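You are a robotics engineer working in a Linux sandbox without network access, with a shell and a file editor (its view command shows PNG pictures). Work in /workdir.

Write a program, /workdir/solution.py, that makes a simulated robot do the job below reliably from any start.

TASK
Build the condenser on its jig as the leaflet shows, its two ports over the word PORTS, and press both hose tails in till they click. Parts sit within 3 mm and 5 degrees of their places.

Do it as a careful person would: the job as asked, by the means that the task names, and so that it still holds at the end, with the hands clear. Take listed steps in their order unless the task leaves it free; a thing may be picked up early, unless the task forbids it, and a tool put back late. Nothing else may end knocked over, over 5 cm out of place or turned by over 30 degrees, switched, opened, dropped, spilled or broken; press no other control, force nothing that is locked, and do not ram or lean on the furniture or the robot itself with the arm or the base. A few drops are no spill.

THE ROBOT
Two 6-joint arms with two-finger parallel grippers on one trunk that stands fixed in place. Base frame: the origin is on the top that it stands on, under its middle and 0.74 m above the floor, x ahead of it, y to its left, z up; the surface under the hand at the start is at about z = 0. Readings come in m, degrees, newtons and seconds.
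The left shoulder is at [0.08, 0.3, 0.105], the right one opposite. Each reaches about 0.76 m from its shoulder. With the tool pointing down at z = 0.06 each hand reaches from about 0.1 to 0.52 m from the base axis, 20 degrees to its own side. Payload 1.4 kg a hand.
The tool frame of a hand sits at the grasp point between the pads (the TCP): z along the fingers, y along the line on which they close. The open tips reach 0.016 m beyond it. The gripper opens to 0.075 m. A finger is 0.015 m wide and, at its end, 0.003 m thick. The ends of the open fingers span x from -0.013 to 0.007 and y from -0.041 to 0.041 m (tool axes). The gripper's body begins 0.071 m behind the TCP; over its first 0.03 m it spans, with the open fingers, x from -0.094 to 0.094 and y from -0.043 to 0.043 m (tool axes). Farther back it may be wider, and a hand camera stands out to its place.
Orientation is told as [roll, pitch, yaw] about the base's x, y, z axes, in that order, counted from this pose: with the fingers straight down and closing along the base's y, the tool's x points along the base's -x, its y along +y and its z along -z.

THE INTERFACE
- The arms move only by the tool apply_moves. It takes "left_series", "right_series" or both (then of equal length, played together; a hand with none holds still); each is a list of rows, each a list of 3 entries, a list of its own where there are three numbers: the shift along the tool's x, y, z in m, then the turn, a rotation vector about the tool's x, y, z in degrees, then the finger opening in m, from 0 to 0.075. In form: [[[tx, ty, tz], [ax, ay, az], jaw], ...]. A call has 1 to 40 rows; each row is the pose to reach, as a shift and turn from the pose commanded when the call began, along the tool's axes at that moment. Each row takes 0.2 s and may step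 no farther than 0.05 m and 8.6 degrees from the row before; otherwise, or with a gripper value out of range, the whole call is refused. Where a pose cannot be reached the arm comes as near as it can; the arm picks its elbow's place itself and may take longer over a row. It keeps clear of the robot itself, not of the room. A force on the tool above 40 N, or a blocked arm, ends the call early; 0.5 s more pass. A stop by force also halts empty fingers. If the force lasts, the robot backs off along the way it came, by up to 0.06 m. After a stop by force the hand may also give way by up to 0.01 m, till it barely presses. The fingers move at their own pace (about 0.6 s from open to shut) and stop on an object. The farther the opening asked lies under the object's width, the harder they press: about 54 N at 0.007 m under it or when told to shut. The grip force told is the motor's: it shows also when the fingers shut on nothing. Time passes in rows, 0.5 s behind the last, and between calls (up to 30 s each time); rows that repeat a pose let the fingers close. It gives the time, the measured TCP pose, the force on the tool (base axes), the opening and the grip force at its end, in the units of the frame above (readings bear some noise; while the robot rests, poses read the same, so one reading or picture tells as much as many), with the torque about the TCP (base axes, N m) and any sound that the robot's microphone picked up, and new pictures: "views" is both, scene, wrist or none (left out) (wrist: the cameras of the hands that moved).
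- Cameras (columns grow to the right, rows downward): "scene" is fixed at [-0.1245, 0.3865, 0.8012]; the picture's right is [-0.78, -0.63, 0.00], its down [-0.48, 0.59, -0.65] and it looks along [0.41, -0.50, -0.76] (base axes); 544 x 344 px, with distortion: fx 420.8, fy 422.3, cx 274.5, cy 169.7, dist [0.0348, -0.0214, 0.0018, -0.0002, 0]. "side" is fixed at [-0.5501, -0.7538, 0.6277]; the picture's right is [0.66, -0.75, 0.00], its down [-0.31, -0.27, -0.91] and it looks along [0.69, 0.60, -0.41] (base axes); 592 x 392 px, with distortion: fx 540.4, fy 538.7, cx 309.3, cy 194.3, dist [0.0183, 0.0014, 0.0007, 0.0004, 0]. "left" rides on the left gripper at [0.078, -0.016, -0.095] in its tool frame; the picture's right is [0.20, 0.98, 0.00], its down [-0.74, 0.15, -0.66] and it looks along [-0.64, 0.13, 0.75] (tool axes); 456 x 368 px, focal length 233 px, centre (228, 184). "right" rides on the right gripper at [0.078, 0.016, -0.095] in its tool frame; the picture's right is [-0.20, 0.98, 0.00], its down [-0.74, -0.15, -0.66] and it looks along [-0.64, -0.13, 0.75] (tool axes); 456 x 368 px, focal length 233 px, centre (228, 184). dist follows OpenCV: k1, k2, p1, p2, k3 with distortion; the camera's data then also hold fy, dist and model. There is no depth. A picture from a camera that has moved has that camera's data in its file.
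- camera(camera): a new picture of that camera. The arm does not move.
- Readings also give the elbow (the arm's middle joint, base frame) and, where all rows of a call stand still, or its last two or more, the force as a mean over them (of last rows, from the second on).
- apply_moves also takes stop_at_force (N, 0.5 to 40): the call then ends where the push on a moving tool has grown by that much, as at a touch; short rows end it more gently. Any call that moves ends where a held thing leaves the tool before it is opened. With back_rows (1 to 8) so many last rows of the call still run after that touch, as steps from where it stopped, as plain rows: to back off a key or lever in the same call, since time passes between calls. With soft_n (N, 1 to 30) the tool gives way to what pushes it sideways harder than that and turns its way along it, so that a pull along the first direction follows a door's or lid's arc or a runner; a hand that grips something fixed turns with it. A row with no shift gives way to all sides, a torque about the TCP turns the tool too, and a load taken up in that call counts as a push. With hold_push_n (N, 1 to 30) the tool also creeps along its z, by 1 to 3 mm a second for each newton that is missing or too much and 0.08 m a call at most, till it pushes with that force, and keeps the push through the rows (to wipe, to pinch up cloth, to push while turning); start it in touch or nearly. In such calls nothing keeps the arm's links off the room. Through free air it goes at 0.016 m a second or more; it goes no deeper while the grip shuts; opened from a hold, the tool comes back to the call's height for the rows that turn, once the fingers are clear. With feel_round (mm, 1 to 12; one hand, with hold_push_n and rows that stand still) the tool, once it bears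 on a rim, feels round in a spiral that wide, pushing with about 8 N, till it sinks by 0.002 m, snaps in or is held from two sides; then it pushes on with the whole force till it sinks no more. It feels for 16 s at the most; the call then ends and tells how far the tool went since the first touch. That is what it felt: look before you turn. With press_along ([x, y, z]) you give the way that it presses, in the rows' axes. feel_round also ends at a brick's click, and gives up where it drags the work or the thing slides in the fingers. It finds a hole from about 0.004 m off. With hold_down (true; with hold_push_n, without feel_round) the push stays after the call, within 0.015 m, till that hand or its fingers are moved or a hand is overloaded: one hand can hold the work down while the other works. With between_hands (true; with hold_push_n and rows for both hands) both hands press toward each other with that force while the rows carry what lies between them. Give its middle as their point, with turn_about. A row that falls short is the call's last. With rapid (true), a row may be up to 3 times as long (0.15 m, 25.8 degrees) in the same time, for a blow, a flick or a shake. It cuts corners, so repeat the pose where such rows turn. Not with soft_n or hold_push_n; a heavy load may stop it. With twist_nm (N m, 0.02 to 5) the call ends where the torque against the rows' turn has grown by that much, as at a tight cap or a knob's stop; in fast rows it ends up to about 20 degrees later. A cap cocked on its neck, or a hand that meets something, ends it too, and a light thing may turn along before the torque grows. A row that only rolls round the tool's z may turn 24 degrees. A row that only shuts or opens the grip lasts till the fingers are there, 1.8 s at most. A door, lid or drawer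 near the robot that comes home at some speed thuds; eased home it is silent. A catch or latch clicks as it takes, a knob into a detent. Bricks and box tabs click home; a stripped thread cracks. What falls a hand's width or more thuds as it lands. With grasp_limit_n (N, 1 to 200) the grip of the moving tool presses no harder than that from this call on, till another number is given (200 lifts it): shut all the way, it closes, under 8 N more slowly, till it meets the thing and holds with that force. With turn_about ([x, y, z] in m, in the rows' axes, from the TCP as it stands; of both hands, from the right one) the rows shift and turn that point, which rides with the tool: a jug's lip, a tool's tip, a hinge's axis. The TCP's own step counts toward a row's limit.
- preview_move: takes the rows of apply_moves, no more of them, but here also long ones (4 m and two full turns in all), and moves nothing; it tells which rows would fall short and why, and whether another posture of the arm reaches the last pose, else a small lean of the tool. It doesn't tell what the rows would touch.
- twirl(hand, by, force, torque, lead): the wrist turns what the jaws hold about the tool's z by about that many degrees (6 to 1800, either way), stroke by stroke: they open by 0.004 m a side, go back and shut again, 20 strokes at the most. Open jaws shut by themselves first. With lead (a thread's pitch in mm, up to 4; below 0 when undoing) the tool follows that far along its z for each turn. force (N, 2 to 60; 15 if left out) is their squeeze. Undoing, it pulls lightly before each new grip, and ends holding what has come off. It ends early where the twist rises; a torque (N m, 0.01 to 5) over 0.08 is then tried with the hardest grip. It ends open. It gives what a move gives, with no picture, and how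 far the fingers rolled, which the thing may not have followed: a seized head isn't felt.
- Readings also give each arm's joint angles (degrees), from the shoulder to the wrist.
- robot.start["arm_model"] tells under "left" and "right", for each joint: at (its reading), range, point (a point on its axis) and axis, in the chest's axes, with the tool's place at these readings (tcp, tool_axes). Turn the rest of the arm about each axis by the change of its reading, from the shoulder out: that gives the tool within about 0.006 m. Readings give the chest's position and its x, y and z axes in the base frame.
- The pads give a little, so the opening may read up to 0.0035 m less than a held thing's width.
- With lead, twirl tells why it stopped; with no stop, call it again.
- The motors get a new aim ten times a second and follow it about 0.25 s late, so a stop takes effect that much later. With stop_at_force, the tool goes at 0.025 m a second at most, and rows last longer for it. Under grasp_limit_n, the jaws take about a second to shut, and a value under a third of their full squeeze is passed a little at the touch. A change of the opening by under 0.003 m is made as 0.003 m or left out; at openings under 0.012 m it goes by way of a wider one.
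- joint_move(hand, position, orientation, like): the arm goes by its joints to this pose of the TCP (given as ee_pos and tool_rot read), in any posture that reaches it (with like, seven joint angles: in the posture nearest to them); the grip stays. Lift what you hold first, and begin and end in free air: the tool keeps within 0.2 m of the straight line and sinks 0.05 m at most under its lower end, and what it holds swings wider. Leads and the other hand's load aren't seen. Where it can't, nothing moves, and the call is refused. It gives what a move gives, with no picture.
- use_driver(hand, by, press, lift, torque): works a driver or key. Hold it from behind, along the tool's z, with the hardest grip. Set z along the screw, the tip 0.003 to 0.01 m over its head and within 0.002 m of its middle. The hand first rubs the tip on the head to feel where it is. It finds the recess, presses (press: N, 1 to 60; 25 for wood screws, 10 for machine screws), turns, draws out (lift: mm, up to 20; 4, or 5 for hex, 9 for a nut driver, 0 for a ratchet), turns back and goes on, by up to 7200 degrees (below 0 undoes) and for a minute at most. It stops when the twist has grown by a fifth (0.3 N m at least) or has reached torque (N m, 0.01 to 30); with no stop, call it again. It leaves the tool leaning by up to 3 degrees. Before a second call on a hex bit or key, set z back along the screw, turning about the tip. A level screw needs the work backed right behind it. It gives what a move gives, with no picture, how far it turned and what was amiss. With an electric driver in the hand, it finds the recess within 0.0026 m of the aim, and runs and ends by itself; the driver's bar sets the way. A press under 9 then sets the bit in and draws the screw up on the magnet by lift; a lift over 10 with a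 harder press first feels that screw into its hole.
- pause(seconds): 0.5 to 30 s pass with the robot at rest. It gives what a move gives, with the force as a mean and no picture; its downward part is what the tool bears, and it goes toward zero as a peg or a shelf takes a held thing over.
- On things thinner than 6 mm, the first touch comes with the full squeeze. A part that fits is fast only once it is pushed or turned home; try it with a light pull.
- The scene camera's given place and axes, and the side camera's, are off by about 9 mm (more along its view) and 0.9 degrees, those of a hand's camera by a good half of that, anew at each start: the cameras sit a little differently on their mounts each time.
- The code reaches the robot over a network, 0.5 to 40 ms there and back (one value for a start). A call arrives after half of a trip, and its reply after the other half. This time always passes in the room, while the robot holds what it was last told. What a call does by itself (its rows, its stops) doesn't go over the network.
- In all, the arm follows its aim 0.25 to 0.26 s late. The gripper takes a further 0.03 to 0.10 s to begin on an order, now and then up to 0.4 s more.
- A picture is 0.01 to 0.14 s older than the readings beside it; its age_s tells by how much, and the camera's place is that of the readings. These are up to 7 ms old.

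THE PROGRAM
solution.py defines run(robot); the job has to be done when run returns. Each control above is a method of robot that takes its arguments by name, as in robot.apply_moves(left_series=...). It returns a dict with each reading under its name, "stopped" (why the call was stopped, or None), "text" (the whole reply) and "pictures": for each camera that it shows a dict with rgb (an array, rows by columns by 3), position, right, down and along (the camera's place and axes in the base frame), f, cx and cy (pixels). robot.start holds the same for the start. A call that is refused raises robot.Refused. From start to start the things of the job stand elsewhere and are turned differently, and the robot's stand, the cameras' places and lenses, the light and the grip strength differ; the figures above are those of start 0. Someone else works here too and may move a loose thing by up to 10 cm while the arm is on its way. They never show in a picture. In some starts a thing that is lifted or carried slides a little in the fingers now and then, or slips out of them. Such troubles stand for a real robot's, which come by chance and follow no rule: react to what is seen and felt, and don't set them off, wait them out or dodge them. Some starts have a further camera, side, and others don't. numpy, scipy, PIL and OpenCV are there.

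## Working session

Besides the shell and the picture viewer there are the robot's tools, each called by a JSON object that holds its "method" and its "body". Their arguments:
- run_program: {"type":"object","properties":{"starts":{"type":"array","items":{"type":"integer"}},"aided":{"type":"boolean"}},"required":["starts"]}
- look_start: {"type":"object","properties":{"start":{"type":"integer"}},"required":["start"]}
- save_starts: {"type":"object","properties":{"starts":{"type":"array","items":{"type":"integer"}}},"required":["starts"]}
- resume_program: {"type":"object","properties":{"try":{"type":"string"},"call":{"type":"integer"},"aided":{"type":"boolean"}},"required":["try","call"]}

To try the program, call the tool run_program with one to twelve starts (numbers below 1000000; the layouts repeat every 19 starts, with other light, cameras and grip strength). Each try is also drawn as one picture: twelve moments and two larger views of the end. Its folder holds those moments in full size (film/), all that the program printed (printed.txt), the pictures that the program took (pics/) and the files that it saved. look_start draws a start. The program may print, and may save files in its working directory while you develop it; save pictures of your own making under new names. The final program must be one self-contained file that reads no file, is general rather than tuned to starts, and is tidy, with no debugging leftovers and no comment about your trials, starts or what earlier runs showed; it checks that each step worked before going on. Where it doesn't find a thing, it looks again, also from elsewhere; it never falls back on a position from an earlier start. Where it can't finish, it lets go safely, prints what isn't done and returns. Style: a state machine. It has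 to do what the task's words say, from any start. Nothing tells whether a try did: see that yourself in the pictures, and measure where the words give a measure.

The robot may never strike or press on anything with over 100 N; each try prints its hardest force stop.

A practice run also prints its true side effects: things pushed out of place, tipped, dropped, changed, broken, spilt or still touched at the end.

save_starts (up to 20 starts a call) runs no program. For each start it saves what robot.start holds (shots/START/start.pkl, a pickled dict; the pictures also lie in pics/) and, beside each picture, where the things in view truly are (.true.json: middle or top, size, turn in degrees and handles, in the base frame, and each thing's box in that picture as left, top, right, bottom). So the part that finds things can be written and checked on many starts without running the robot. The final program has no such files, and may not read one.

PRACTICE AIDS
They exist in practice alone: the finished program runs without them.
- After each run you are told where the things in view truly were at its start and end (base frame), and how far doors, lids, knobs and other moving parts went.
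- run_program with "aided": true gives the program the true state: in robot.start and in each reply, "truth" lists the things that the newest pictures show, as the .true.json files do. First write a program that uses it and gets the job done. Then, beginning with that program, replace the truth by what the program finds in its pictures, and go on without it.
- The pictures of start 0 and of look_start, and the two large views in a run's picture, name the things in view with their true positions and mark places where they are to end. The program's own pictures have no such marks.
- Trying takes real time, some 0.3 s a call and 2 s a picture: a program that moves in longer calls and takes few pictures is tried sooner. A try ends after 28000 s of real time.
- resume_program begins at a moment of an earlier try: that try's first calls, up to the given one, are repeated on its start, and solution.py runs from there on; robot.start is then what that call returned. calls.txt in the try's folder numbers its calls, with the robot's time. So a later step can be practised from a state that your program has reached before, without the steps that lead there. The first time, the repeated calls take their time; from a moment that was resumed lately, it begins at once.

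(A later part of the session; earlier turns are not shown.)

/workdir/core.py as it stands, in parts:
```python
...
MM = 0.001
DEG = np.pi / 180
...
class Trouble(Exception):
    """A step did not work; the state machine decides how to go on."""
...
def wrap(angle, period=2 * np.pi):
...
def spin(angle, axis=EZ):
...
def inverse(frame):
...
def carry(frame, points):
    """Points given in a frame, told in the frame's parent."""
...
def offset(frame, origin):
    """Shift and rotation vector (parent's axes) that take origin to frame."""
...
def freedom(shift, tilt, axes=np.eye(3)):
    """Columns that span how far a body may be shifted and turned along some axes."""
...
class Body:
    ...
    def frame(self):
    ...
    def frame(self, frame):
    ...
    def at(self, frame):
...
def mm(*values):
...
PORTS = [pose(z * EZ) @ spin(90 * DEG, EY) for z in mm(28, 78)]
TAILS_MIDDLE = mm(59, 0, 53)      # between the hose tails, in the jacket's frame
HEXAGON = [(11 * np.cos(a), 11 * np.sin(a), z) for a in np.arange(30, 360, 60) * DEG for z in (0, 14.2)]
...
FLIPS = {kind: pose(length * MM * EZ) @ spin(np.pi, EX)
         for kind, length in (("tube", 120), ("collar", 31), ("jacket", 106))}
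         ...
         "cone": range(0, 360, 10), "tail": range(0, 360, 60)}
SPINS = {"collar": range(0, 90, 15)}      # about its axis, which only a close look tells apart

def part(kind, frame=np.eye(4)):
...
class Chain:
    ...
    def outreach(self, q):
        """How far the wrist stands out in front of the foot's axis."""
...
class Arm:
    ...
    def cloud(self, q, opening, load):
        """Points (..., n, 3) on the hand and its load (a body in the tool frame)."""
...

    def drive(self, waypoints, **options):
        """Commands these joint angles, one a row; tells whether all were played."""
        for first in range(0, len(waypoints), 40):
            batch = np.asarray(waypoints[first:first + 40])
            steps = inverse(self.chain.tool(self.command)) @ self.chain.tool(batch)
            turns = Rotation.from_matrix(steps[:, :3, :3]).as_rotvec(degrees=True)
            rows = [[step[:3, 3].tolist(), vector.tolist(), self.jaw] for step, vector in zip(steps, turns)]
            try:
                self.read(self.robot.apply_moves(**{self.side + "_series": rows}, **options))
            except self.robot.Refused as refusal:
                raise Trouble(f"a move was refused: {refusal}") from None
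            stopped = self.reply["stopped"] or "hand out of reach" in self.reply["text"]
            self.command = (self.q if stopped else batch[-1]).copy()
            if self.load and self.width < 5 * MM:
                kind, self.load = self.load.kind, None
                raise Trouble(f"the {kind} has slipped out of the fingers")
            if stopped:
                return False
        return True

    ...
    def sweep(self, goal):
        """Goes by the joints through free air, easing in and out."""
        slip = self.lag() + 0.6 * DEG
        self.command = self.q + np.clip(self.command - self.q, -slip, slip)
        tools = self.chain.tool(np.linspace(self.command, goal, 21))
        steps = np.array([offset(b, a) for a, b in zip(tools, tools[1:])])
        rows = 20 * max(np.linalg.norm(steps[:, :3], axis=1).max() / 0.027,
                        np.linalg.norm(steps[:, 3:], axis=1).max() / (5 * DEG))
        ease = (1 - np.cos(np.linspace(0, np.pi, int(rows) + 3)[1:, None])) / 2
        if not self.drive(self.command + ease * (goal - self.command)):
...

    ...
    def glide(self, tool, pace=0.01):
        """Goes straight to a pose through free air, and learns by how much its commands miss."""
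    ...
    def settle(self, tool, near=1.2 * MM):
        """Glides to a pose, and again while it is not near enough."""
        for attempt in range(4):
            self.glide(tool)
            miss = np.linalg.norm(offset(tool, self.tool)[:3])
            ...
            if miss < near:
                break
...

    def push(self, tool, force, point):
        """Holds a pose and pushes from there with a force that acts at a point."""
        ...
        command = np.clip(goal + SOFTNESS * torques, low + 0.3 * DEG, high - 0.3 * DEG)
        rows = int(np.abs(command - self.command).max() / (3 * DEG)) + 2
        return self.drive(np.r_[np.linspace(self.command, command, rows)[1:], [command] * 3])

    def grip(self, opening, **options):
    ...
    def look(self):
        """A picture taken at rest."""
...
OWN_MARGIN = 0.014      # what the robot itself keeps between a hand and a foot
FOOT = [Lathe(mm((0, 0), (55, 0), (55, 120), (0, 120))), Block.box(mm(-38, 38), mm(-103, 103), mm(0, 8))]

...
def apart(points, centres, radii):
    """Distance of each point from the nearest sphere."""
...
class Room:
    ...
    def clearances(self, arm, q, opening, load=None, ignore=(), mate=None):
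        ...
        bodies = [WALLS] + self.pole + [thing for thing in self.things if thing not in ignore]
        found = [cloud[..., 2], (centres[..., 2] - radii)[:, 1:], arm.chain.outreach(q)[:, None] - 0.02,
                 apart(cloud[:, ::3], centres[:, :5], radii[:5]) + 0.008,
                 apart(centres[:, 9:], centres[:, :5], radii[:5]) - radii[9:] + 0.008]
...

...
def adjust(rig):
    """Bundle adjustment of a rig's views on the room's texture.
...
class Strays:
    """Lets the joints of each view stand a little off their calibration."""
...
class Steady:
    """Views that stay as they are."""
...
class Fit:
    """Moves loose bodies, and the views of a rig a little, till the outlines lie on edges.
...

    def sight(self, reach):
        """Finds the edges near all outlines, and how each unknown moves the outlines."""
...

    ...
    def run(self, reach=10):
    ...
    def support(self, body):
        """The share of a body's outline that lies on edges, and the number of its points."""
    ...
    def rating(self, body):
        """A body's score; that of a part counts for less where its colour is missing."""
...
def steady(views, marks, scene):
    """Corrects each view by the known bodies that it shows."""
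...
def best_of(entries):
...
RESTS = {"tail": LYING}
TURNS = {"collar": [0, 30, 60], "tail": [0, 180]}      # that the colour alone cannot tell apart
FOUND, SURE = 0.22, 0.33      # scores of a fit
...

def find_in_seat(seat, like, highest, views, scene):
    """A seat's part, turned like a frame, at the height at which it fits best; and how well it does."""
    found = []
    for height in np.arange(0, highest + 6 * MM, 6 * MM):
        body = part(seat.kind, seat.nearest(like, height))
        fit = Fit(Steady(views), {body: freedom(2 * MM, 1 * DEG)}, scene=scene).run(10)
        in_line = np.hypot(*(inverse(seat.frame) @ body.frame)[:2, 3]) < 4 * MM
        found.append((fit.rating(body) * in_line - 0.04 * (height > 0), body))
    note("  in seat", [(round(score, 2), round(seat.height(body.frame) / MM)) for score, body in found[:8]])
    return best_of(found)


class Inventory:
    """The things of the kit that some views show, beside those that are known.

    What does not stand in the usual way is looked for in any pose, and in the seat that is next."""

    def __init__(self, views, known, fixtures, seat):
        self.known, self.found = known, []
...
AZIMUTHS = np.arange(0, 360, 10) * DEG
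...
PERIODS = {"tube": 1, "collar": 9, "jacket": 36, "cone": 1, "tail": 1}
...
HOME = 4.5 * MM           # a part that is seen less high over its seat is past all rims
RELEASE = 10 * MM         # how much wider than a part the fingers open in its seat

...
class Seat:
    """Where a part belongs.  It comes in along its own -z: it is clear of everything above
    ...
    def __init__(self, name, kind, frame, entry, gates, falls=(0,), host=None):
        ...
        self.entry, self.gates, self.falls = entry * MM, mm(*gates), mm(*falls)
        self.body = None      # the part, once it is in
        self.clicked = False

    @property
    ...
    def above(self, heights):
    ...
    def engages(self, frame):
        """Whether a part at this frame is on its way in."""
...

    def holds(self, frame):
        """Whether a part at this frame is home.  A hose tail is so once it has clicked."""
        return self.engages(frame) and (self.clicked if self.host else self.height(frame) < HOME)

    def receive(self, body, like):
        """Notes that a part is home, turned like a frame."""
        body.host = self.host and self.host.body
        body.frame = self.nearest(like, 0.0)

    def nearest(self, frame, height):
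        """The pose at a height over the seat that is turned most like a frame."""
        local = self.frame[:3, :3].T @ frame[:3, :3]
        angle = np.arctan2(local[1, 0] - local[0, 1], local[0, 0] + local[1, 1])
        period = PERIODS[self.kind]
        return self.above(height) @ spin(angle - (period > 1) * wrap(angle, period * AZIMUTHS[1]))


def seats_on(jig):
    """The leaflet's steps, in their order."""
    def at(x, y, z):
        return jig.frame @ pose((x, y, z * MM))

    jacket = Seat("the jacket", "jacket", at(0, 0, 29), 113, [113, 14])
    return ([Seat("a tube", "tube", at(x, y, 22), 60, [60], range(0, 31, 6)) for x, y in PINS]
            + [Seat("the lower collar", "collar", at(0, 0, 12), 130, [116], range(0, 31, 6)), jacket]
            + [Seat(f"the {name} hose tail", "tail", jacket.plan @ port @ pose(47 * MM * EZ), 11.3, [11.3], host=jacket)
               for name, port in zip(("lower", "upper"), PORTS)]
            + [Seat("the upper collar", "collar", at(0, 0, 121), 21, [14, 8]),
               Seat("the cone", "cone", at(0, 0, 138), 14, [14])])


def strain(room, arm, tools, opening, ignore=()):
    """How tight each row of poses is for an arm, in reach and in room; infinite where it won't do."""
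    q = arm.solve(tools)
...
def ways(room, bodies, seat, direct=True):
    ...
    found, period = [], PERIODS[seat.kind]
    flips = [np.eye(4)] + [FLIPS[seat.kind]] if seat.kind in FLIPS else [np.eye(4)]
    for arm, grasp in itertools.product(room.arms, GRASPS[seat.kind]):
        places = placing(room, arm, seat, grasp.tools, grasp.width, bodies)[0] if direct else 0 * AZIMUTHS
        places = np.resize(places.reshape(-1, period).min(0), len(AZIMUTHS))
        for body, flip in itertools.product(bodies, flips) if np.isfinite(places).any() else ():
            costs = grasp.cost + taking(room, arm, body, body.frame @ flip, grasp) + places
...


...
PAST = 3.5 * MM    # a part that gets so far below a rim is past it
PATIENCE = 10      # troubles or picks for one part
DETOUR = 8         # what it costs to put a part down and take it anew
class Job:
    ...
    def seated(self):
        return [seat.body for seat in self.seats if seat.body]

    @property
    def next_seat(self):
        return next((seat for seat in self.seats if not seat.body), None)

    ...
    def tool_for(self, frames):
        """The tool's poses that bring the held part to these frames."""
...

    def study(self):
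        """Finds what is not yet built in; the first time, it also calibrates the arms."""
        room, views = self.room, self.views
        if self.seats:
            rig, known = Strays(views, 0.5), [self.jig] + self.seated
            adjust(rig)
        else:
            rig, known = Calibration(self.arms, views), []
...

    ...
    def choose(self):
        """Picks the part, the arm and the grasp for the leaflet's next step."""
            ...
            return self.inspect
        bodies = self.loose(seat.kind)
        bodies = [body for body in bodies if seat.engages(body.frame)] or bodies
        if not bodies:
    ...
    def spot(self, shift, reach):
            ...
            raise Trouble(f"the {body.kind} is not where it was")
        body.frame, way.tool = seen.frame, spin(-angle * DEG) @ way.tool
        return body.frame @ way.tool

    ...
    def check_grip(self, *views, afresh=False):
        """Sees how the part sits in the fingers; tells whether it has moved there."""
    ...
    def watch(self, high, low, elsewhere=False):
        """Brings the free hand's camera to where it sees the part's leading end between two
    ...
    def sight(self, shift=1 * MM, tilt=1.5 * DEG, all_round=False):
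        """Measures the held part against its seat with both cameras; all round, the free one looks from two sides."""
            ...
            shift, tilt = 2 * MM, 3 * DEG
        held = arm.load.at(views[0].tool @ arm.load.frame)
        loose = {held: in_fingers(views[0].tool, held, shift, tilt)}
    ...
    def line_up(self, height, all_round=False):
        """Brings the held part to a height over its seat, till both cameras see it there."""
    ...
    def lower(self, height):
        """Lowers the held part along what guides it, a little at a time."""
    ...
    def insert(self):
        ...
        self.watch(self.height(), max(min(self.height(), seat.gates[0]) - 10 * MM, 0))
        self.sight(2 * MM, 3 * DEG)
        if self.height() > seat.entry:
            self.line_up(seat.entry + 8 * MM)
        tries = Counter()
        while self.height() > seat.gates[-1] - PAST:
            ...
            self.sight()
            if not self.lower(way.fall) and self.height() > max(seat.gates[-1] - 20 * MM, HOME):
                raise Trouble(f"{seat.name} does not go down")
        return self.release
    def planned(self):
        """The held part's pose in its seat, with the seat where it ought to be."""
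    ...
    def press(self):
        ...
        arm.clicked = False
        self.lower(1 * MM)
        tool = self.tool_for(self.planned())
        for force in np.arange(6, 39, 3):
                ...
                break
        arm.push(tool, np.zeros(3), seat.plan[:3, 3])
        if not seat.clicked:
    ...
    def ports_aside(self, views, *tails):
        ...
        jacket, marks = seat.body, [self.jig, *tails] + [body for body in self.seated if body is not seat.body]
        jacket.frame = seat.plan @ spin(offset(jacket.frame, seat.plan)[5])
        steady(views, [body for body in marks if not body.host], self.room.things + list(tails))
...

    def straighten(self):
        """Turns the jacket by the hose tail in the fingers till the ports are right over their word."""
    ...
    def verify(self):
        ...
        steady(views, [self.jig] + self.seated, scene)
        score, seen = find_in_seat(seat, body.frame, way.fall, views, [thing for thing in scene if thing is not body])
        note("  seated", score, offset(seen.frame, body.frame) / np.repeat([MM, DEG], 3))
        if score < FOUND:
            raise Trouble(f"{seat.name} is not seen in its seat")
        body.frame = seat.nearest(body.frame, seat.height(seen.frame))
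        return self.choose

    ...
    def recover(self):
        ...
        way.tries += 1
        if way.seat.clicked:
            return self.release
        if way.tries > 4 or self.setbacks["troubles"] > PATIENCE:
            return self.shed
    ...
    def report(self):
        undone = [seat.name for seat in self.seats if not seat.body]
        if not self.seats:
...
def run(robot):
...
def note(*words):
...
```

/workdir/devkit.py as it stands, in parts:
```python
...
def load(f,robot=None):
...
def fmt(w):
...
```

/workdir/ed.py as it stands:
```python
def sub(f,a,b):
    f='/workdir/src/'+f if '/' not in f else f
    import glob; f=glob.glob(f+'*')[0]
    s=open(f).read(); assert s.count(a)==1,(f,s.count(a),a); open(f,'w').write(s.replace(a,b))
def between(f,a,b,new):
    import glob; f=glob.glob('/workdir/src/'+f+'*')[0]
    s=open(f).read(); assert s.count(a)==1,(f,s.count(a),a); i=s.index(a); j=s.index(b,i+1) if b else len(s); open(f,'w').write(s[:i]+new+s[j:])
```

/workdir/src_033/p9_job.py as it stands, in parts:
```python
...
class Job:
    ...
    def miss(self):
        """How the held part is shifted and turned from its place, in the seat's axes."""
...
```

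```bash
cd /workdir && cp -r src src_034 && cat > /tmp/e.py <<'E'
from ed import *
# turn searches
sub('p2','''SPINS = {"collar": range(0, 90, 15)}      # about its axis, which only a close look tells apart''',
'''# Turns about a part's axis that only a close look tells apart.
SPINS = {"collar": range(0, 90, 15), "jacket": (0, -12, 12, -24, 24, -36, 36)}''')
sub('p7','''TURNS = {"collar": [0, 30, 60], "tail": [0, 180]}      # that the colour alone cannot tell apart''',
'''# Turns that the colour alone cannot tell apart.
TURNS = {"collar": [0, 30, 60], "jacket": [0, -15, 15, -30, 30], "tail": [0, 180]}''')
between('p7','def find_in_seat','class Inventory','''def find_in_seat(seat, like, highest, views, scene):
    """A seat's part, turned about like a frame, at the height at which it fits best; and how well it does."""
    def tried(frame, doubt):
        body = part(seat.kind, frame)
        loose = freedom(2 * MM, [1 * DEG, 1 * DEG, (1 + 3 * seat.keyed) * DEG])
        fit = Fit(Steady(views), {body: loose}, scene=scene).run(10)
        in_line = np.hypot(*(inverse(seat.frame) @ body.frame)[:2, 3]) < 4 * MM
        return fit.rating(body) * in_line - doubt, body

    found = [tried(seat.like(like, height), 0.04 * (height > 0)) for height in np.arange(0, highest + 6 * MM, 6 * MM)]
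    if seat.keyed:
        height = seat.height(best_of(found)[1].frame)
        found += [tried(seat.like(like, height) @ spin(angle * DEG), 0.06) for angle in SPINS[seat.kind] if angle]
    note("  in seat", [(round(score, 2), round(seat.height(body.frame) / MM), round(seat.twist(body.frame) / DEG)) for score, body in found[:12]])
    return best_of(found)


''')
# seats
sub('p8','''        self.body = None      # the part, once it is in
        self.clicked = False
''','''        self.keyed = PERIODS[kind] == len(AZIMUTHS)      # only one turn is right, though any fits
        self.body = None      # the part, once it is in
        self.clicked = False
''')
between('p8','    def holds(self','def seats_on','''    def holds(self, frame):
        """Whether a part at this frame is home.  A hose tail is so once it has clicked."""
        askew = self.keyed and abs(self.twist(frame)) > ASKEW
        return self.engages(frame) and not askew and (self.clicked if self.host else self.height(frame) < HOME)

    @property
    def done(self):
        return self.body is not None and self.holds(self.body.frame)

    def receive(self, body, like):
        """Notes that a part is home, turned like a frame."""
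        body.host = self.host and self.host.body
        body.frame = self.like(like, 0.0) if self.keyed else self.nearest(like, 0.0)

    def angle(self, frame):
        local = self.frame[:3, :3].T @ frame[:3, :3]
        return np.arctan2(local[1, 0] - local[0, 1], local[0, 0] + local[1, 1])

    def twist(self, frame):
        """How far a part at this frame is turned about the seat's axis from where it is right."""
        period = PERIODS[self.kind]
        return (period > 1) * wrap(self.angle(frame), period * AZIMUTHS[1])

    def like(self, frame, height):
        """The pose at a height over the seat that is turned like a frame."""
        return self.above(height) @ spin(self.angle(frame))

    def nearest(self, frame, height):
        """The right pose at a height over the seat that is turned most like a frame."""
        return self.like(frame, height) @ spin(-self.twist(frame))


''')
sub('p8','''RELEASE = 10 * MM ''','''ASKEW = 8 * DEG           # a jacket that is turned less is set right by its hose tails
RELEASE = 10 * MM ''')
# arms
sub('p3','''        for first in range(0, len(waypoints), 40):
            batch = np.asarray(waypoints[first:first + 40])
''','''        way = np.r_[[self.command], waypoints]
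        way = np.concatenate([np.linspace(a, b, int(self.rows(a, b, 0.04, 7 * DEG)) + 2)[1:]
                              for a, b in zip(way, way[1:])])
        for first in range(0, len(way), 40):
            batch = way[first:first + 40]
''')
sub('p3','''    def drive(self, waypoints, **options):
        """Commands these joint angles, one a row; tells whether all were played."""
''','''    def rows(self, start, goal, shift, tilt):
        """How many rows a straight way of the joints takes, if none is to shift or turn the tool by more."""
        tools = self.chain.tool(np.linspace(start, goal, 21))
        steps = inverse(tools[:-1]) @ tools[1:]
        return 20 * max(np.linalg.norm(steps[:, :3, 3], axis=1).max() / shift,
                        Rotation.from_matrix(steps[:, :3, :3]).magnitude().max() / tilt)

    def drive(self, waypoints, **options):
        """Commands these joint angles, one a row where a row can step so far; tells whether all were played."""
''')
sub('p3','''        tools = self.chain.tool(np.linspace(self.command, goal, 21))
        steps = np.array([offset(b, a) for a, b in zip(tools, tools[1:])])
        rows = 20 * max(np.linalg.norm(steps[:, :3], axis=1).max() / 0.027,
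                        np.linalg.norm(steps[:, 3:], axis=1).max() / (5 * DEG))
''','''        rows = self.rows(self.command, goal, 0.027, 5 * DEG)
''')
between('p3','        for attempt in range(4):\n            self.glide(tool)','    def push(','''        misses = []
        while len(misses) < 7:
            self.glide(tool)
            misses.append(np.linalg.norm(offset(tool, self.tool)[:3]))
            note("    settle", len(misses) - 1, misses[-1] / MM) if misses[-1] > 4 * MM else None
            if misses[-1] < (near if len(misses) < 4 else 3 * MM):
                break
            if len(misses) > 3 and min(misses[-4:]) > 6 * MM:
                raise Trouble(f"the {self.side} hand is held back")

''')
sub('p3','''        rows = int(np.abs(command - self.command).max() / (3 * DEG)) + 2
        return self.drive(np.r_[np.linspace(self.command, command, rows)[1:], [command] * 3])
''','''        rows = int(np.abs(command - self.command).max() / (3 * DEG)) + 2
        self.drive(np.r_[np.linspace(self.command, command, rows)[1:], [command]])
''')
# room
sub('p4','''        found = [cloud[..., 2], (centres[..., 2] - radii)[:, 1:], arm.chain.outreach(q)[:, None] - 0.02,
''','''        lens = carry(arm.chain.tool(q), arm.told_mount[:3, 3]) - (*arm.chain.points[0, :2], 0.05)
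        found = [cloud[..., 2], (centres[..., 2] - radii)[:, 1:], arm.chain.outreach(q)[:, None] - 0.02,
                 np.linalg.norm(lens, axis=1, keepdims=True) - LENS_MARGIN,
''')
sub('p4','''FOOT = [''','''LENS_MARGIN = 0.103     # and between a hand's camera and the middle of its foot
FOOT = [''')
# job
sub('p9','''        return [seat.body for seat in self.seats if seat.body]
''','''        """The parts that are built in, but for one that a hand has taken again and what is fast to it."""
        return [seat.body for seat in self.seats if seat.body and (seat.body.host or seat.body) in self.room.things]
''')
sub('p9','if not seat.body), None)','if not seat.done), None)')
sub('p9','undone = [seat.name for seat in self.seats if not seat.body]','undone = [seat.name for seat in self.seats if not seat.done]')
sub('p9','''            rig, known = Strays(views, 0.5), [self.jig] + self.seated
            adjust(rig)
''','''            rig = Strays(views, 0.5)
            adjust(rig)
            self.review(views)
            known = [self.jig] + self.seated
''')
sub('p9','''    def study(self):
''','''    def review(self, views):
        """Sees whether the parts that are built in have been lifted or turned since."""
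        seated = self.seated
        for seat in self.seats:
            body = seat.body = seat.body if seat.body in seated else None
            if body and not seat.host:
                others = [self.jig] + [other for other in seated if body not in (other, other.host)]
                score, seen = find_in_seat(seat, body.frame, min(seat.entry, 20 * MM), views, others)
                if score > SURE and (seat.keyed or not seat.holds(seen.frame) or not seat.done):
                    body.frame = seat.like(seen.frame, seat.height(seen.frame))

    def study(self):
''')
sub('p9','''        bodies = self.loose(seat.kind)
''','''        bodies = [seat.body] if seat.body else self.loose(seat.kind)
''')
sub('p9','''        body.frame, way.tool = seen.frame, spin(-angle * DEG) @ way.tool
''','''        body.frame = seen.frame
        if not way.seat.keyed:      # such a part is round to the fingers
            way.tool = spin(-angle * DEG) @ way.tool
''')
between('p9','    def sight(self','        held = arm.load.at(views[0]','''    def sight(self, thorough=False, all_round=False):
        """Measures the held part against its seat with both cameras; all round, the free one looks from two sides."""
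        way, scene, marks = self.way, self.room.things, [self.jig] + self.seated
        arm, host = way.arm, way.seat.host
        views = [arm.look(), arm.other.look()]
        if all_round:
            self.watch(self.height(), self.height() - 14 * MM, elsewhere=True)
            views.append(arm.other.look())
        in_sight = scene + [arm.load.at(views[0].tool @ arm.load.frame)]
        steady(views, marks, in_sight)
        if host and (thorough or all_round):
            others = [thing for thing in in_sight if host.body not in (thing, thing.host)]
            host.receive(host.body, find_in_seat(host, host.body.frame, 0.0, views, others)[1].frame)
        shift, tilt = np.array([1 * MM, 1.5 * DEG]) * (1 + (self.check_grip(*views) or thorough or all_round))
''')
sub('p9','''        self.sight(2 * MM, 3 * DEG)
        if self.height() > seat.entry:
            self.line_up(seat.entry + 8 * MM)
''','''        self.sight(thorough=True)
        if self.height() > seat.entry or seat.keyed:
            self.line_up(min(self.height() + 2 * MM, seat.entry + 8 * MM))
''')
sub('p9','''            if not self.lower(way.fall) and self.height() > max(seat.gates[-1] - 20 * MM, HOME):
''','''            if not self.lower(way.fall) and self.height() > max(seat.gates[-1] - GUIDED, GUIDED):
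''')
sub('p9','''PATIENCE = 10 ''','''GUIDED = 20 * MM   # one that sticks so far below a rim, or so near its seat, cannot fall off
PATIENCE = 10 ''')
between('p9','        self.lower(1 * MM)\n        tool = self.tool_for(self.planned())','        arm.push(tool, np.zeros(3)','''        if not self.lower(1 * MM) and self.height() > HOME:
            raise Trouble(f"{seat.name} does not slide in")
        tool = self.tool_for(self.planned())
        for force in np.arange(6, 34, 3):
            arm.push(tool, -force * seat.plan[:3, 2], seat.plan[:3, 3])
            note("  push", force, arm.force, self.miss() / np.repeat([MM, DEG], 3), arm.clicked)
            seat.clicked = arm.clicked
            if seat.clicked or "force" in (arm.reply["stopped"] or ""):
                break
''')
between('p9','        jacket.frame = seat.plan @ spin(offset(jacket.frame','    def straighten(','''        seat.receive(jacket, jacket.frame)
        steady(views, [body for body in marks if not body.host], self.room.things + list(tails))
        for _ in range(2):
            loose = {jacket: freedom(0.4 * MM, [1.2 * DEG, 1.2 * DEG, 3 * DEG])}
            Fit(Strays(views), loose, marks, self.room.things).run(14)
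        twist = seat.twist(jacket.frame)
        note("  aside", twist * TAILS_OUT / MM, offset(jacket.frame, seat.plan) / np.repeat([MM, DEG], 3),
             [np.round(LAST[0].support(body), 2) for body in LAST[0].bodies if body.host or body is jacket])
        seat.receive(jacket, jacket.frame)
        return abs(twist) * TAILS_OUT, seat.plan @ spin(-twist) @ inverse(seat.plan)

''')
sub('p2','''TAILS_MIDDLE = mm(59, 0, 53)      # between the hose tails, in the jacket's frame''','''TAILS_OUT = 59 * MM      # from the jacket's axis to the middle of a hose tail''')
sub('p9','''        score, seen = find_in_seat(seat, body.frame, way.fall, views, [thing for thing in scene if thing is not body])
''','''        others = [thing for thing in scene if body not in (thing, thing.host)]
        score, seen = find_in_seat(seat, body.frame, way.fall, views, others)
''')
sub('p9','''        body.frame = seat.nearest(body.frame, seat.height(seen.frame))
''','''        body.frame = seat.like(seen.frame, seat.height(seen.frame))
''')
sub('p9','''        if way.seat.clicked:
            return self.release
''','''        if way.seat.clicked or any(thing.host is way.body for thing in self.room.things):
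            return self.release
''')
E
python3 /tmp/e.py && python3 build.py && cat build.py | head -60 && grep -n "def miss" -A6 core.py
```

```text
unused in move {'step'}
import glob,ast,re,collections
src=''.join(open(f).read() for f in sorted(glob.glob('/workdir/src/p*.py'))).rstrip()+'\n'
open('/workdir/core.py','w').write(src+'\n\ndef note(*words):\n    pass\n')
lines=src.split('\n'); drop=set()
for n in ast.walk(ast.parse(src)):
    if isinstance(n,ast.Expr):
        v=n.value.body if isinstance(n.value,ast.IfExp) else n.value
        if isinstance(v,ast.Call) and getattr(v.func,'id','')=='note': drop|=set(range(n.lineno-1,n.end_lineno))
out='\n'.join(l for k,l in enumerate(lines) if k not in drop)
out=re.sub(r'\n{4,}','\n\n\n',out); out=re.sub(r'(?<=[^\n])\n\n(# -{10})',r'\n\n\n\1',out)
open('/workdir/final.py','w').write(out)
tree=ast.parse(out)
# lint: unused names, long lines
words=collections.Counter(re.findall(r'[A-Za-z_]\w*',re.sub(r'""".*?"""|#.*?\n','',out,flags=re.S)))
for n in ast.walk(tree):
    if isinstance(n,(ast.FunctionDef,ast.ClassDef)) and words[n.name]<2 and not n.name.startswith('__'): print('unused',n.name)
    if isinstance(n,ast.FunctionDef):
        st={x.id for x in ast.walk(n) if isinstance(x,ast.Name) and isinstance(x.ctx,ast.Store)}|{a.arg for a in n.args.args}
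        ld={x.id for x in ast.walk(n) if isinstance(x,ast.Name) and isinstance(x.ctx,ast.Load)}
        if st-ld-{'_','self'}: print('unused in',n.name,st-ld-{'_','self'})
    if isinstance(n,ast.Name) and isinstance(n.ctx,ast.Store) and n.id.isupper() and words[n.id]<2: print('unused',n.id)
    if isinstance(n,ast.Attribute) and isinstance(n.ctx,ast.Store) and words[n.attr]<2: print('unused attr',n.attr)
    if isinstance(n,ast.alias) and words[(n.asname or n.name).split('.')[0]]<2: print('unused import',n.name)
for k,l in enumerate(out.split('\n')):
    if len(l)>120: print('long',k+1,l.strip()[:60])
```

```bash
cd /workdir && cat > /tmp/e.py <<'E'
from ed import *
sub('p3','int(self.rows(a, b, 0.04, 7 * DEG))','int(self.rows(a, b, 0.047, 8.2 * DEG))')
between('p9','        seated = self.seated\n        for seat in self.seats:','    def study(self)','''        for seat in self.seats:
            if seat.body not in self.seated or seat.host and not seat.host.body:
                seat.body = None
            elif not seat.host:
                others = [self.jig] + [body for body in self.seated if seat.body not in (body, body.host)]
                score, seen = find_in_seat(seat, seat.body.frame, min(seat.entry, GUIDED), views, others)
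                if score > SURE and seat.holds(seen.frame):
                    seat.receive(seat.body, seen.frame)
                elif score > SURE:
                    seat.body.frame = seat.like(seen.frame, seat.height(seen.frame))
                elif not seat.done:
                    seat.body = None

''')
sub('p8','''    flips = [np.eye(4)] + [FLIPS[seat.kind]] if seat.kind in FLIPS else [np.eye(4)]
''','''    stands = [(body, np.eye(4)) for body in bodies]
    stands += [(body, FLIPS[body.kind]) for body in bodies if body.kind in FLIPS and not seat.engages(body.frame)]
''')
sub('p8','for body, flip in itertools.product(bodies, flips) if np.isfinite','for body, flip in stands if np.isfinite')
E
python3 /tmp/e.py && python3 build.py && cat t60.py t44.py && sed -n '120,170p' devkit.py; ls runs/034_start43/st runs/034_start47/st | grep study
```

```text
unused in move {'step'}
# offline re-study of stored study states
from devkit import *
import glob,os
def adjusted(f):
    c='/tmp/adj_'+f.replace('/','_')
    if not os.path.exists(c):
        job,name,n=load('runs/'+f); adjust(Strays(job.views,0.5)); save((job,name,n),c)
    return load(c)[0]
core.adjust=lambda rig:None
for f in sys.argv[1:]:
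    f=f.replace('runs/','')
    core.note=lambda *w:None
    core.adjust=adjust
    job=adjusted(f); core.adjust=lambda rig:None
    core.note=lambda *w: w[0] in('fallen','found','  in seat') and print('  ',*[fmt(x) for x in w][:6])
    print(f,'seated',len(job.seated),flush=True); t=time.time()
    try: job.study()
    except Trouble as e: print('  TROUBLE',e)
    print('   %.0fs'%(time.time()-t),flush=True)
# all 19 layouts: ways for each seat in order, offline
import os; os.environ['OMP_NUM_THREADS']=os.environ['OPENBLAS_NUM_THREADS']='1'
from devkit import *
def layout(s):
    job=load(f'lays/{s}.pkl'); job.setbacks=Counter(); job.way=None
    for a in job.arms: a.q=PARK.copy(); a.command=PARK.copy(); a.width=0; a.load=None; a.shapes={}; a.jaw=0.0
    return job
def seat_it(job,seat,body):
    body.frame=seat.frame.copy(); seat.body=body
if __name__=='__main__':
  for s in map(int,sys.argv[1:]):
    job=layout(s); out=[]; t=time.time()
    for seat in job.seats:
        try: job.choose()
        except Trouble as e: out.append(f'[{e}]'); 
        else:
            w=job.way; out.append(f"{seat.kind[:2]}:{w.arm.side[0]}{w.grasp.name}{w.cost:.1f}{'' if w.direct else '*'}".replace(' ',''))
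        L=job.loose(seat.kind)
        if L: seat_it(job,seat,job.way.body if job.way.body in L else L[0])
        else: seat.body=part(seat.kind,seat.frame); job.room.things.append(seat.body)
        job.setbacks.clear()
    print(s,' '.join(out),int(time.time()-t),flush=True)
def inject(job,seats,seed=0,tilt=50):
    """dev: lets the part for these seat numbers fall once, during the first sweep of its carry"""
    todo=set(seats); rng=np.random.default_rng(seed); osweep=core.Arm.sweep
    def sweep(s,goal):
        k=job.seats.index(job.way.seat) if job.way else None
        if s.load is None or k not in todo: return osweep(s,goal)
        todo.discard(k)
        for _ in range(300):
            t=nudged(s.tool,np.r_[rng.normal(size=2)*0.03,rng.uniform(0.01,0.06),unit(rng.normal(size=3)*[1,1,0.5])*tilt*DEG*rng.uniform(0.6,1.2)])
            q=s.solve(t)
            if s.chain.slack(q)>3*DEG and job.room.clearances(s,q[None],s.width,s.load,mate=s.other.q).min()>0.02: break
        else: q=s.q
        core.Arm.sweep=osweep
        try: job.room.go(s,q)
        except Trouble: pass
        core.Arm.sweep=sweep
        core.note('!! injected drop',s.load.kind,(s.tool@s.load.frame)[:3,3]/MM,(s.tool@s.load.frame)[:3,2])
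        load,s.load=s.load,None; s.grip(0.075); s.grip(0); s.load=load; s.drive([s.command])
    core.Arm.sweep=sweep
def _bset(s,d):
    if 'frame' in d: d['local']=d.pop('frame'); d['host']=None
    s.__dict__.update(d)
core.Body.__setstate__=_bset

def _miss(self):
    back = inverse(self.way.seat.frame)
    return offset(back @ self.held(), back @ self.way.seat.nearest(self.held(), 0.0))
core.Job.miss=_miss
def _gname(way):
    t=way.grasp.tools[0]; return (round(t[2,3]/MM),round(float(np.degrees(np.arctan2(t[0,2],-t[2,2])))))
core.GRASP_NAME=_gname

core.LAST=[None]
_orun=core.Fit.run
def _run(s,*a,**k): core.LAST[0]=s; return _orun(s,*a,**k)
core.Fit.run=_run
def _support(self,body,view=None):
    rows=self.source[:,0]==self.bodies.index(body)
    if view is not None: rows&=self.source[:,1]==self.views.index(view)
    return self.hits[rows].sum()/max(rows.sum(),1),rows.sum()
core.Fit.support=_support
0066_study.pkl
0385_study.pkl
0642_study.pkl
0692_study.pkl
0853_study.pkl
0976_study.pkl
1100_study.pkl
1162_study.pkl
1276_study.pkl
0064_study.pkl
0498_study.pkl
0664_study.pkl
0825_study.pkl
```

```bash
cd /workdir && cat >> devkit.py <<'E'
def _sset(s,d): s.__dict__.update({'keyed':d['kind']=='jacket',**d})
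core.Seat.__setstate__=_sset
E
cat >> t60.py <<'E'
    print('   ',[(s.kind,s.done,round(s.height(s.body.frame)/MM,1),round(s.twist(s.body.frame)/DEG,1)) for s in job.seats if s.body])
    try:
        core.note=lambda *w: print('  ',*[fmt(x) for x in w]); job.choose()
    except Trouble as e: print('  TROUBLE',e)
E
export OMP_NUM_THREADS=1 OPENBLAS_NUM_THREADS=1; (python3 t60.py 034_start43/st/0853_study.pkl 034_start43/st/0642_study.pkl > /tmp/a.txt 2>&1 &  python3 t60.py 034_start47/st/0498_study.pkl 034_start47/st/0825_study.pkl > /tmp/b.txt 2>&1; wait); cut -c1-250 /tmp/a.txt /tmp/b.txt
```

```text
034_start43/st/0853_study.pkl seated 8
     in seat ((0.25 -2 0) (0.17 7 0) (0.17 9 0) (0.12 15 0) (0.05 23 0))
     in seat ((0.24 7 0) (0.22 8 0) (0.22 10 0) (0.21 9 0) (0.06 26 0))
     in seat ((0.19 7 0) (0.14 9 0) (0.16 11 0) (0.16 12 0) (0.05 22 0))
     in seat ((0.21 3 0) (0.17 3 0) (0.17 12 0) (0.16 14 0) (0.15 17 0))
     in seat ((0.48 1 0) (0.44 1 0) (0.44 1 0) (0.15 12 0) (0.16 33 0))
     in seat ((0.24 3 -2) (0.33 13 -4) (0.33 13 -4) (0.33 14 -4) (0.33 14 -4) (0.31 13 -5) (0.3 14 0) (0.27 14 -22) (0.29 13 25) (0.26 14 -29) (0.3 14 37))
   found ((board 0.65) (cone 0.58) (collar 0.41))
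   29s
    [('tube', np.True_, np.float64(0.0), np.float64(-0.0)), ('tube', np.True_, np.float64(0.0), np.float64(0.0)), ('tube', np.True_, np.float64(0.0), np.float64(-0.0)), ('tube', np.True_, np.float64(0.0), np.float64(-0.0)), ('collar', np.True_, np.fl
   the upper collar right (22 -33) 2 True
034_start43/st/0642_study.pkl seated 7
     in seat ((0.27 2 0) (0.23 2 0) (-0.03 8 0) (-0.03 12 0) (-0.04 26 0))
     in seat ((0.26 1 0) (0.22 2 0) (-0.03 5 0) (0 18 0) (-0.04 26 0))
     in seat ((0.28 0 0) (0.2 1 0) (0.02 15 0) (0.02 15 0) (-0.04 23 0))
     in seat ((0.25 1 0) (0.16 2 0) (-0.02 7 0) (-0.02 16 0) (-0.04 24 0))
     in seat ((0.45 1 0) (0.41 1 0) (0.41 1 0) (0.14 14 0) (0.07 26 0))
     in seat ((0.33 2 -7) (0.29 2 -7) (0.29 3 -7) (0.17 15 6) (0.08 23 5) (0.28 2 -7) (0.23 0 14) (0.25 0 -14) (0.23 0 22) (0.22 0 -34) (0.23 1 33))
     in seat ((0.23 0 0) (0.19 0 0) (0.06 13 0))
   fallen tail ((0.26 [291.07 -100.02 109.21] [-0.99 0.11 -0.04] 0.34) (0.25 [291.06 -99.96 109.33] [-0.99 0.11 -0.05] -0.35) (0.03 [314.64 -607.77 187.9] [-0.03 -0.99 -0.14] 0.77))
   found ((board 0.63) (cone 0.6) (collar 0.45) (tail 0.28))
   46s
    [('tube', np.True_, np.float64(0.0), np.float64(-0.0)), ('tube', np.True_, np.float64(0.0), np.float64(0.0)), ('tube', np.True_, np.float64(0.0), np.float64(-0.0)), ('tube', np.True_, np.float64(0.0), np.float64(-0.0)), ('collar', np.True_, np.fl
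034_start47/st/0498_study.pkl seated 6
     in seat ((0.27 2 0) (0.22 2 0) (0.15 2 0) (-0.03 18 0) (-0.04 19 0))
     in seat ((0.31 1 0) (0.26 1 0) (-0.04 8 0) (-0.03 18 0) (-0.04 20 0))
     in seat ((0.25 1 0) (0.22 1 0) (-0.04 11 0) (-0.02 13 0) (-0.04 26 0))
     in seat ((0.29 1 0) (0.25 1 0) (0.06 5 0) (-0.03 20 0) (-0.04 27 0))
     in seat ((0.45 0 0) (0.41 0 0) (0.41 1 0) (0.11 17 0) (0 31 0))
     in seat ((0.33 0 17) (0.27 2 14) (0.26 2 7) (0.15 14 14) (0.04 26 6) (0.24 2 4) (0.27 0 19) (0.24 0 -14) (0.33 0 34) (0.18 2 -29) (0.28 2 50))
     in seat ((0.31 0 5) (0.26 2 4) (0.24 2 1) (0.15 14 5) (0.07 23 6) (0.02 30 6) (0.03 33 5) (-0.01 42 6) (0 48 6) (-0.01 55 0) (-0.02 59 5) (-0.03 66 6))
   fallen jacket ((0 [-8.14 227.85 58.72] [-0.08 0.94 -0.34] -0.8) (0 [1.16 -22.6 183.89] [-0.23 -0.92 -0.33] -0.47) (0 [-21.52 -129 142.95] [0.12 -0.83 -0.55] 0.49))
   found ((board 0.66) (cone 0.63) (collar 0.45) (tail 0.46) (tail 0.43) (jacket 0.45))
   71s
    [('tube', np.True_, np.float64(0.0), np.float64(0.0)), ('tube', np.True_, np.float64(0.0), np.float64(-0.0)), ('tube', np.True_, np.float64(0.0), np.float64(0.0)), ('tube', np.True_, np.float64(0.0), np.float64(0.0)), ('collar', np.True_, np.floa
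   the jacket left (80 40) 1.7 True
034_start47/st/0825_study.pkl seated 6
     in seat ((0.31 1 0) (0.28 1 0) (-0.02 9 0) (0.01 16 0) (0.02 17 0))
     in seat ((0.3 0 0) (0.27 0 0) (-0.03 9 0) (0.04 16 0) (-0.04 23 0))
     in seat ((0.29 0 0) (0.24 1 0) (-0.01 10 0) (0 11 0) (-0.02 20 0))
     in seat ((0.26 0 0) (0.22 2 0) (0 12 0) (-0.03 18 0) (-0.03 22 0))
     in seat ((0.44 1 0) (0.4 1 0) (0.4 1 0) (0.15 14 0) (0.12 24 0))
     in seat ((0.32 -1 17) (0.32 1 27) (0.27 3 23) (0.17 13 22) (0.1 23 21) (0.24 -1 11) (0.32 -1 30) (0.22 -1 -1) (0.32 -1 32) (0.21 0 -15) (0.26 -1 56))
     in seat ((0.29 -1 2) (0.25 2 6) (0.16 13 6) (0.16 14 6) (0.06 23 3) (0.04 31 0) (0.05 32 -2) (0.02 41 5) (0.01 45 3) (-0.01 54 -1) (-0.02 59 4) (-0.02 65 5))
   fallen jacket ((0.02 [27.55 68.45 43.52] [-0.09 -0.95 0.28] -0.54) (0.04 [26.17 49.09 50.08] [-0.12 -0.97 0.21] -0.47) (0.37 [354.78 -105.05 134.64] [0 -0.02 -1] 0.01))
   found ((board 0.68) (cone 0.6) (collar 0.44) (tail 0.44) (tail 0.44) (jacket 0.42))
   65s
    [('tube', np.True_, np.float64(0.0), np.float64(0.0)), ('tube', np.True_, np.float64(0.0), np.float64(-0.0)), ('tube', np.True_, np.float64(0.0), np.float64(0.0)), ('tube', np.True_, np.float64(0.0), np.float64(0.0)), ('collar', np.True_, np.floa
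   the jacket left (80 40) 1.7 True
```

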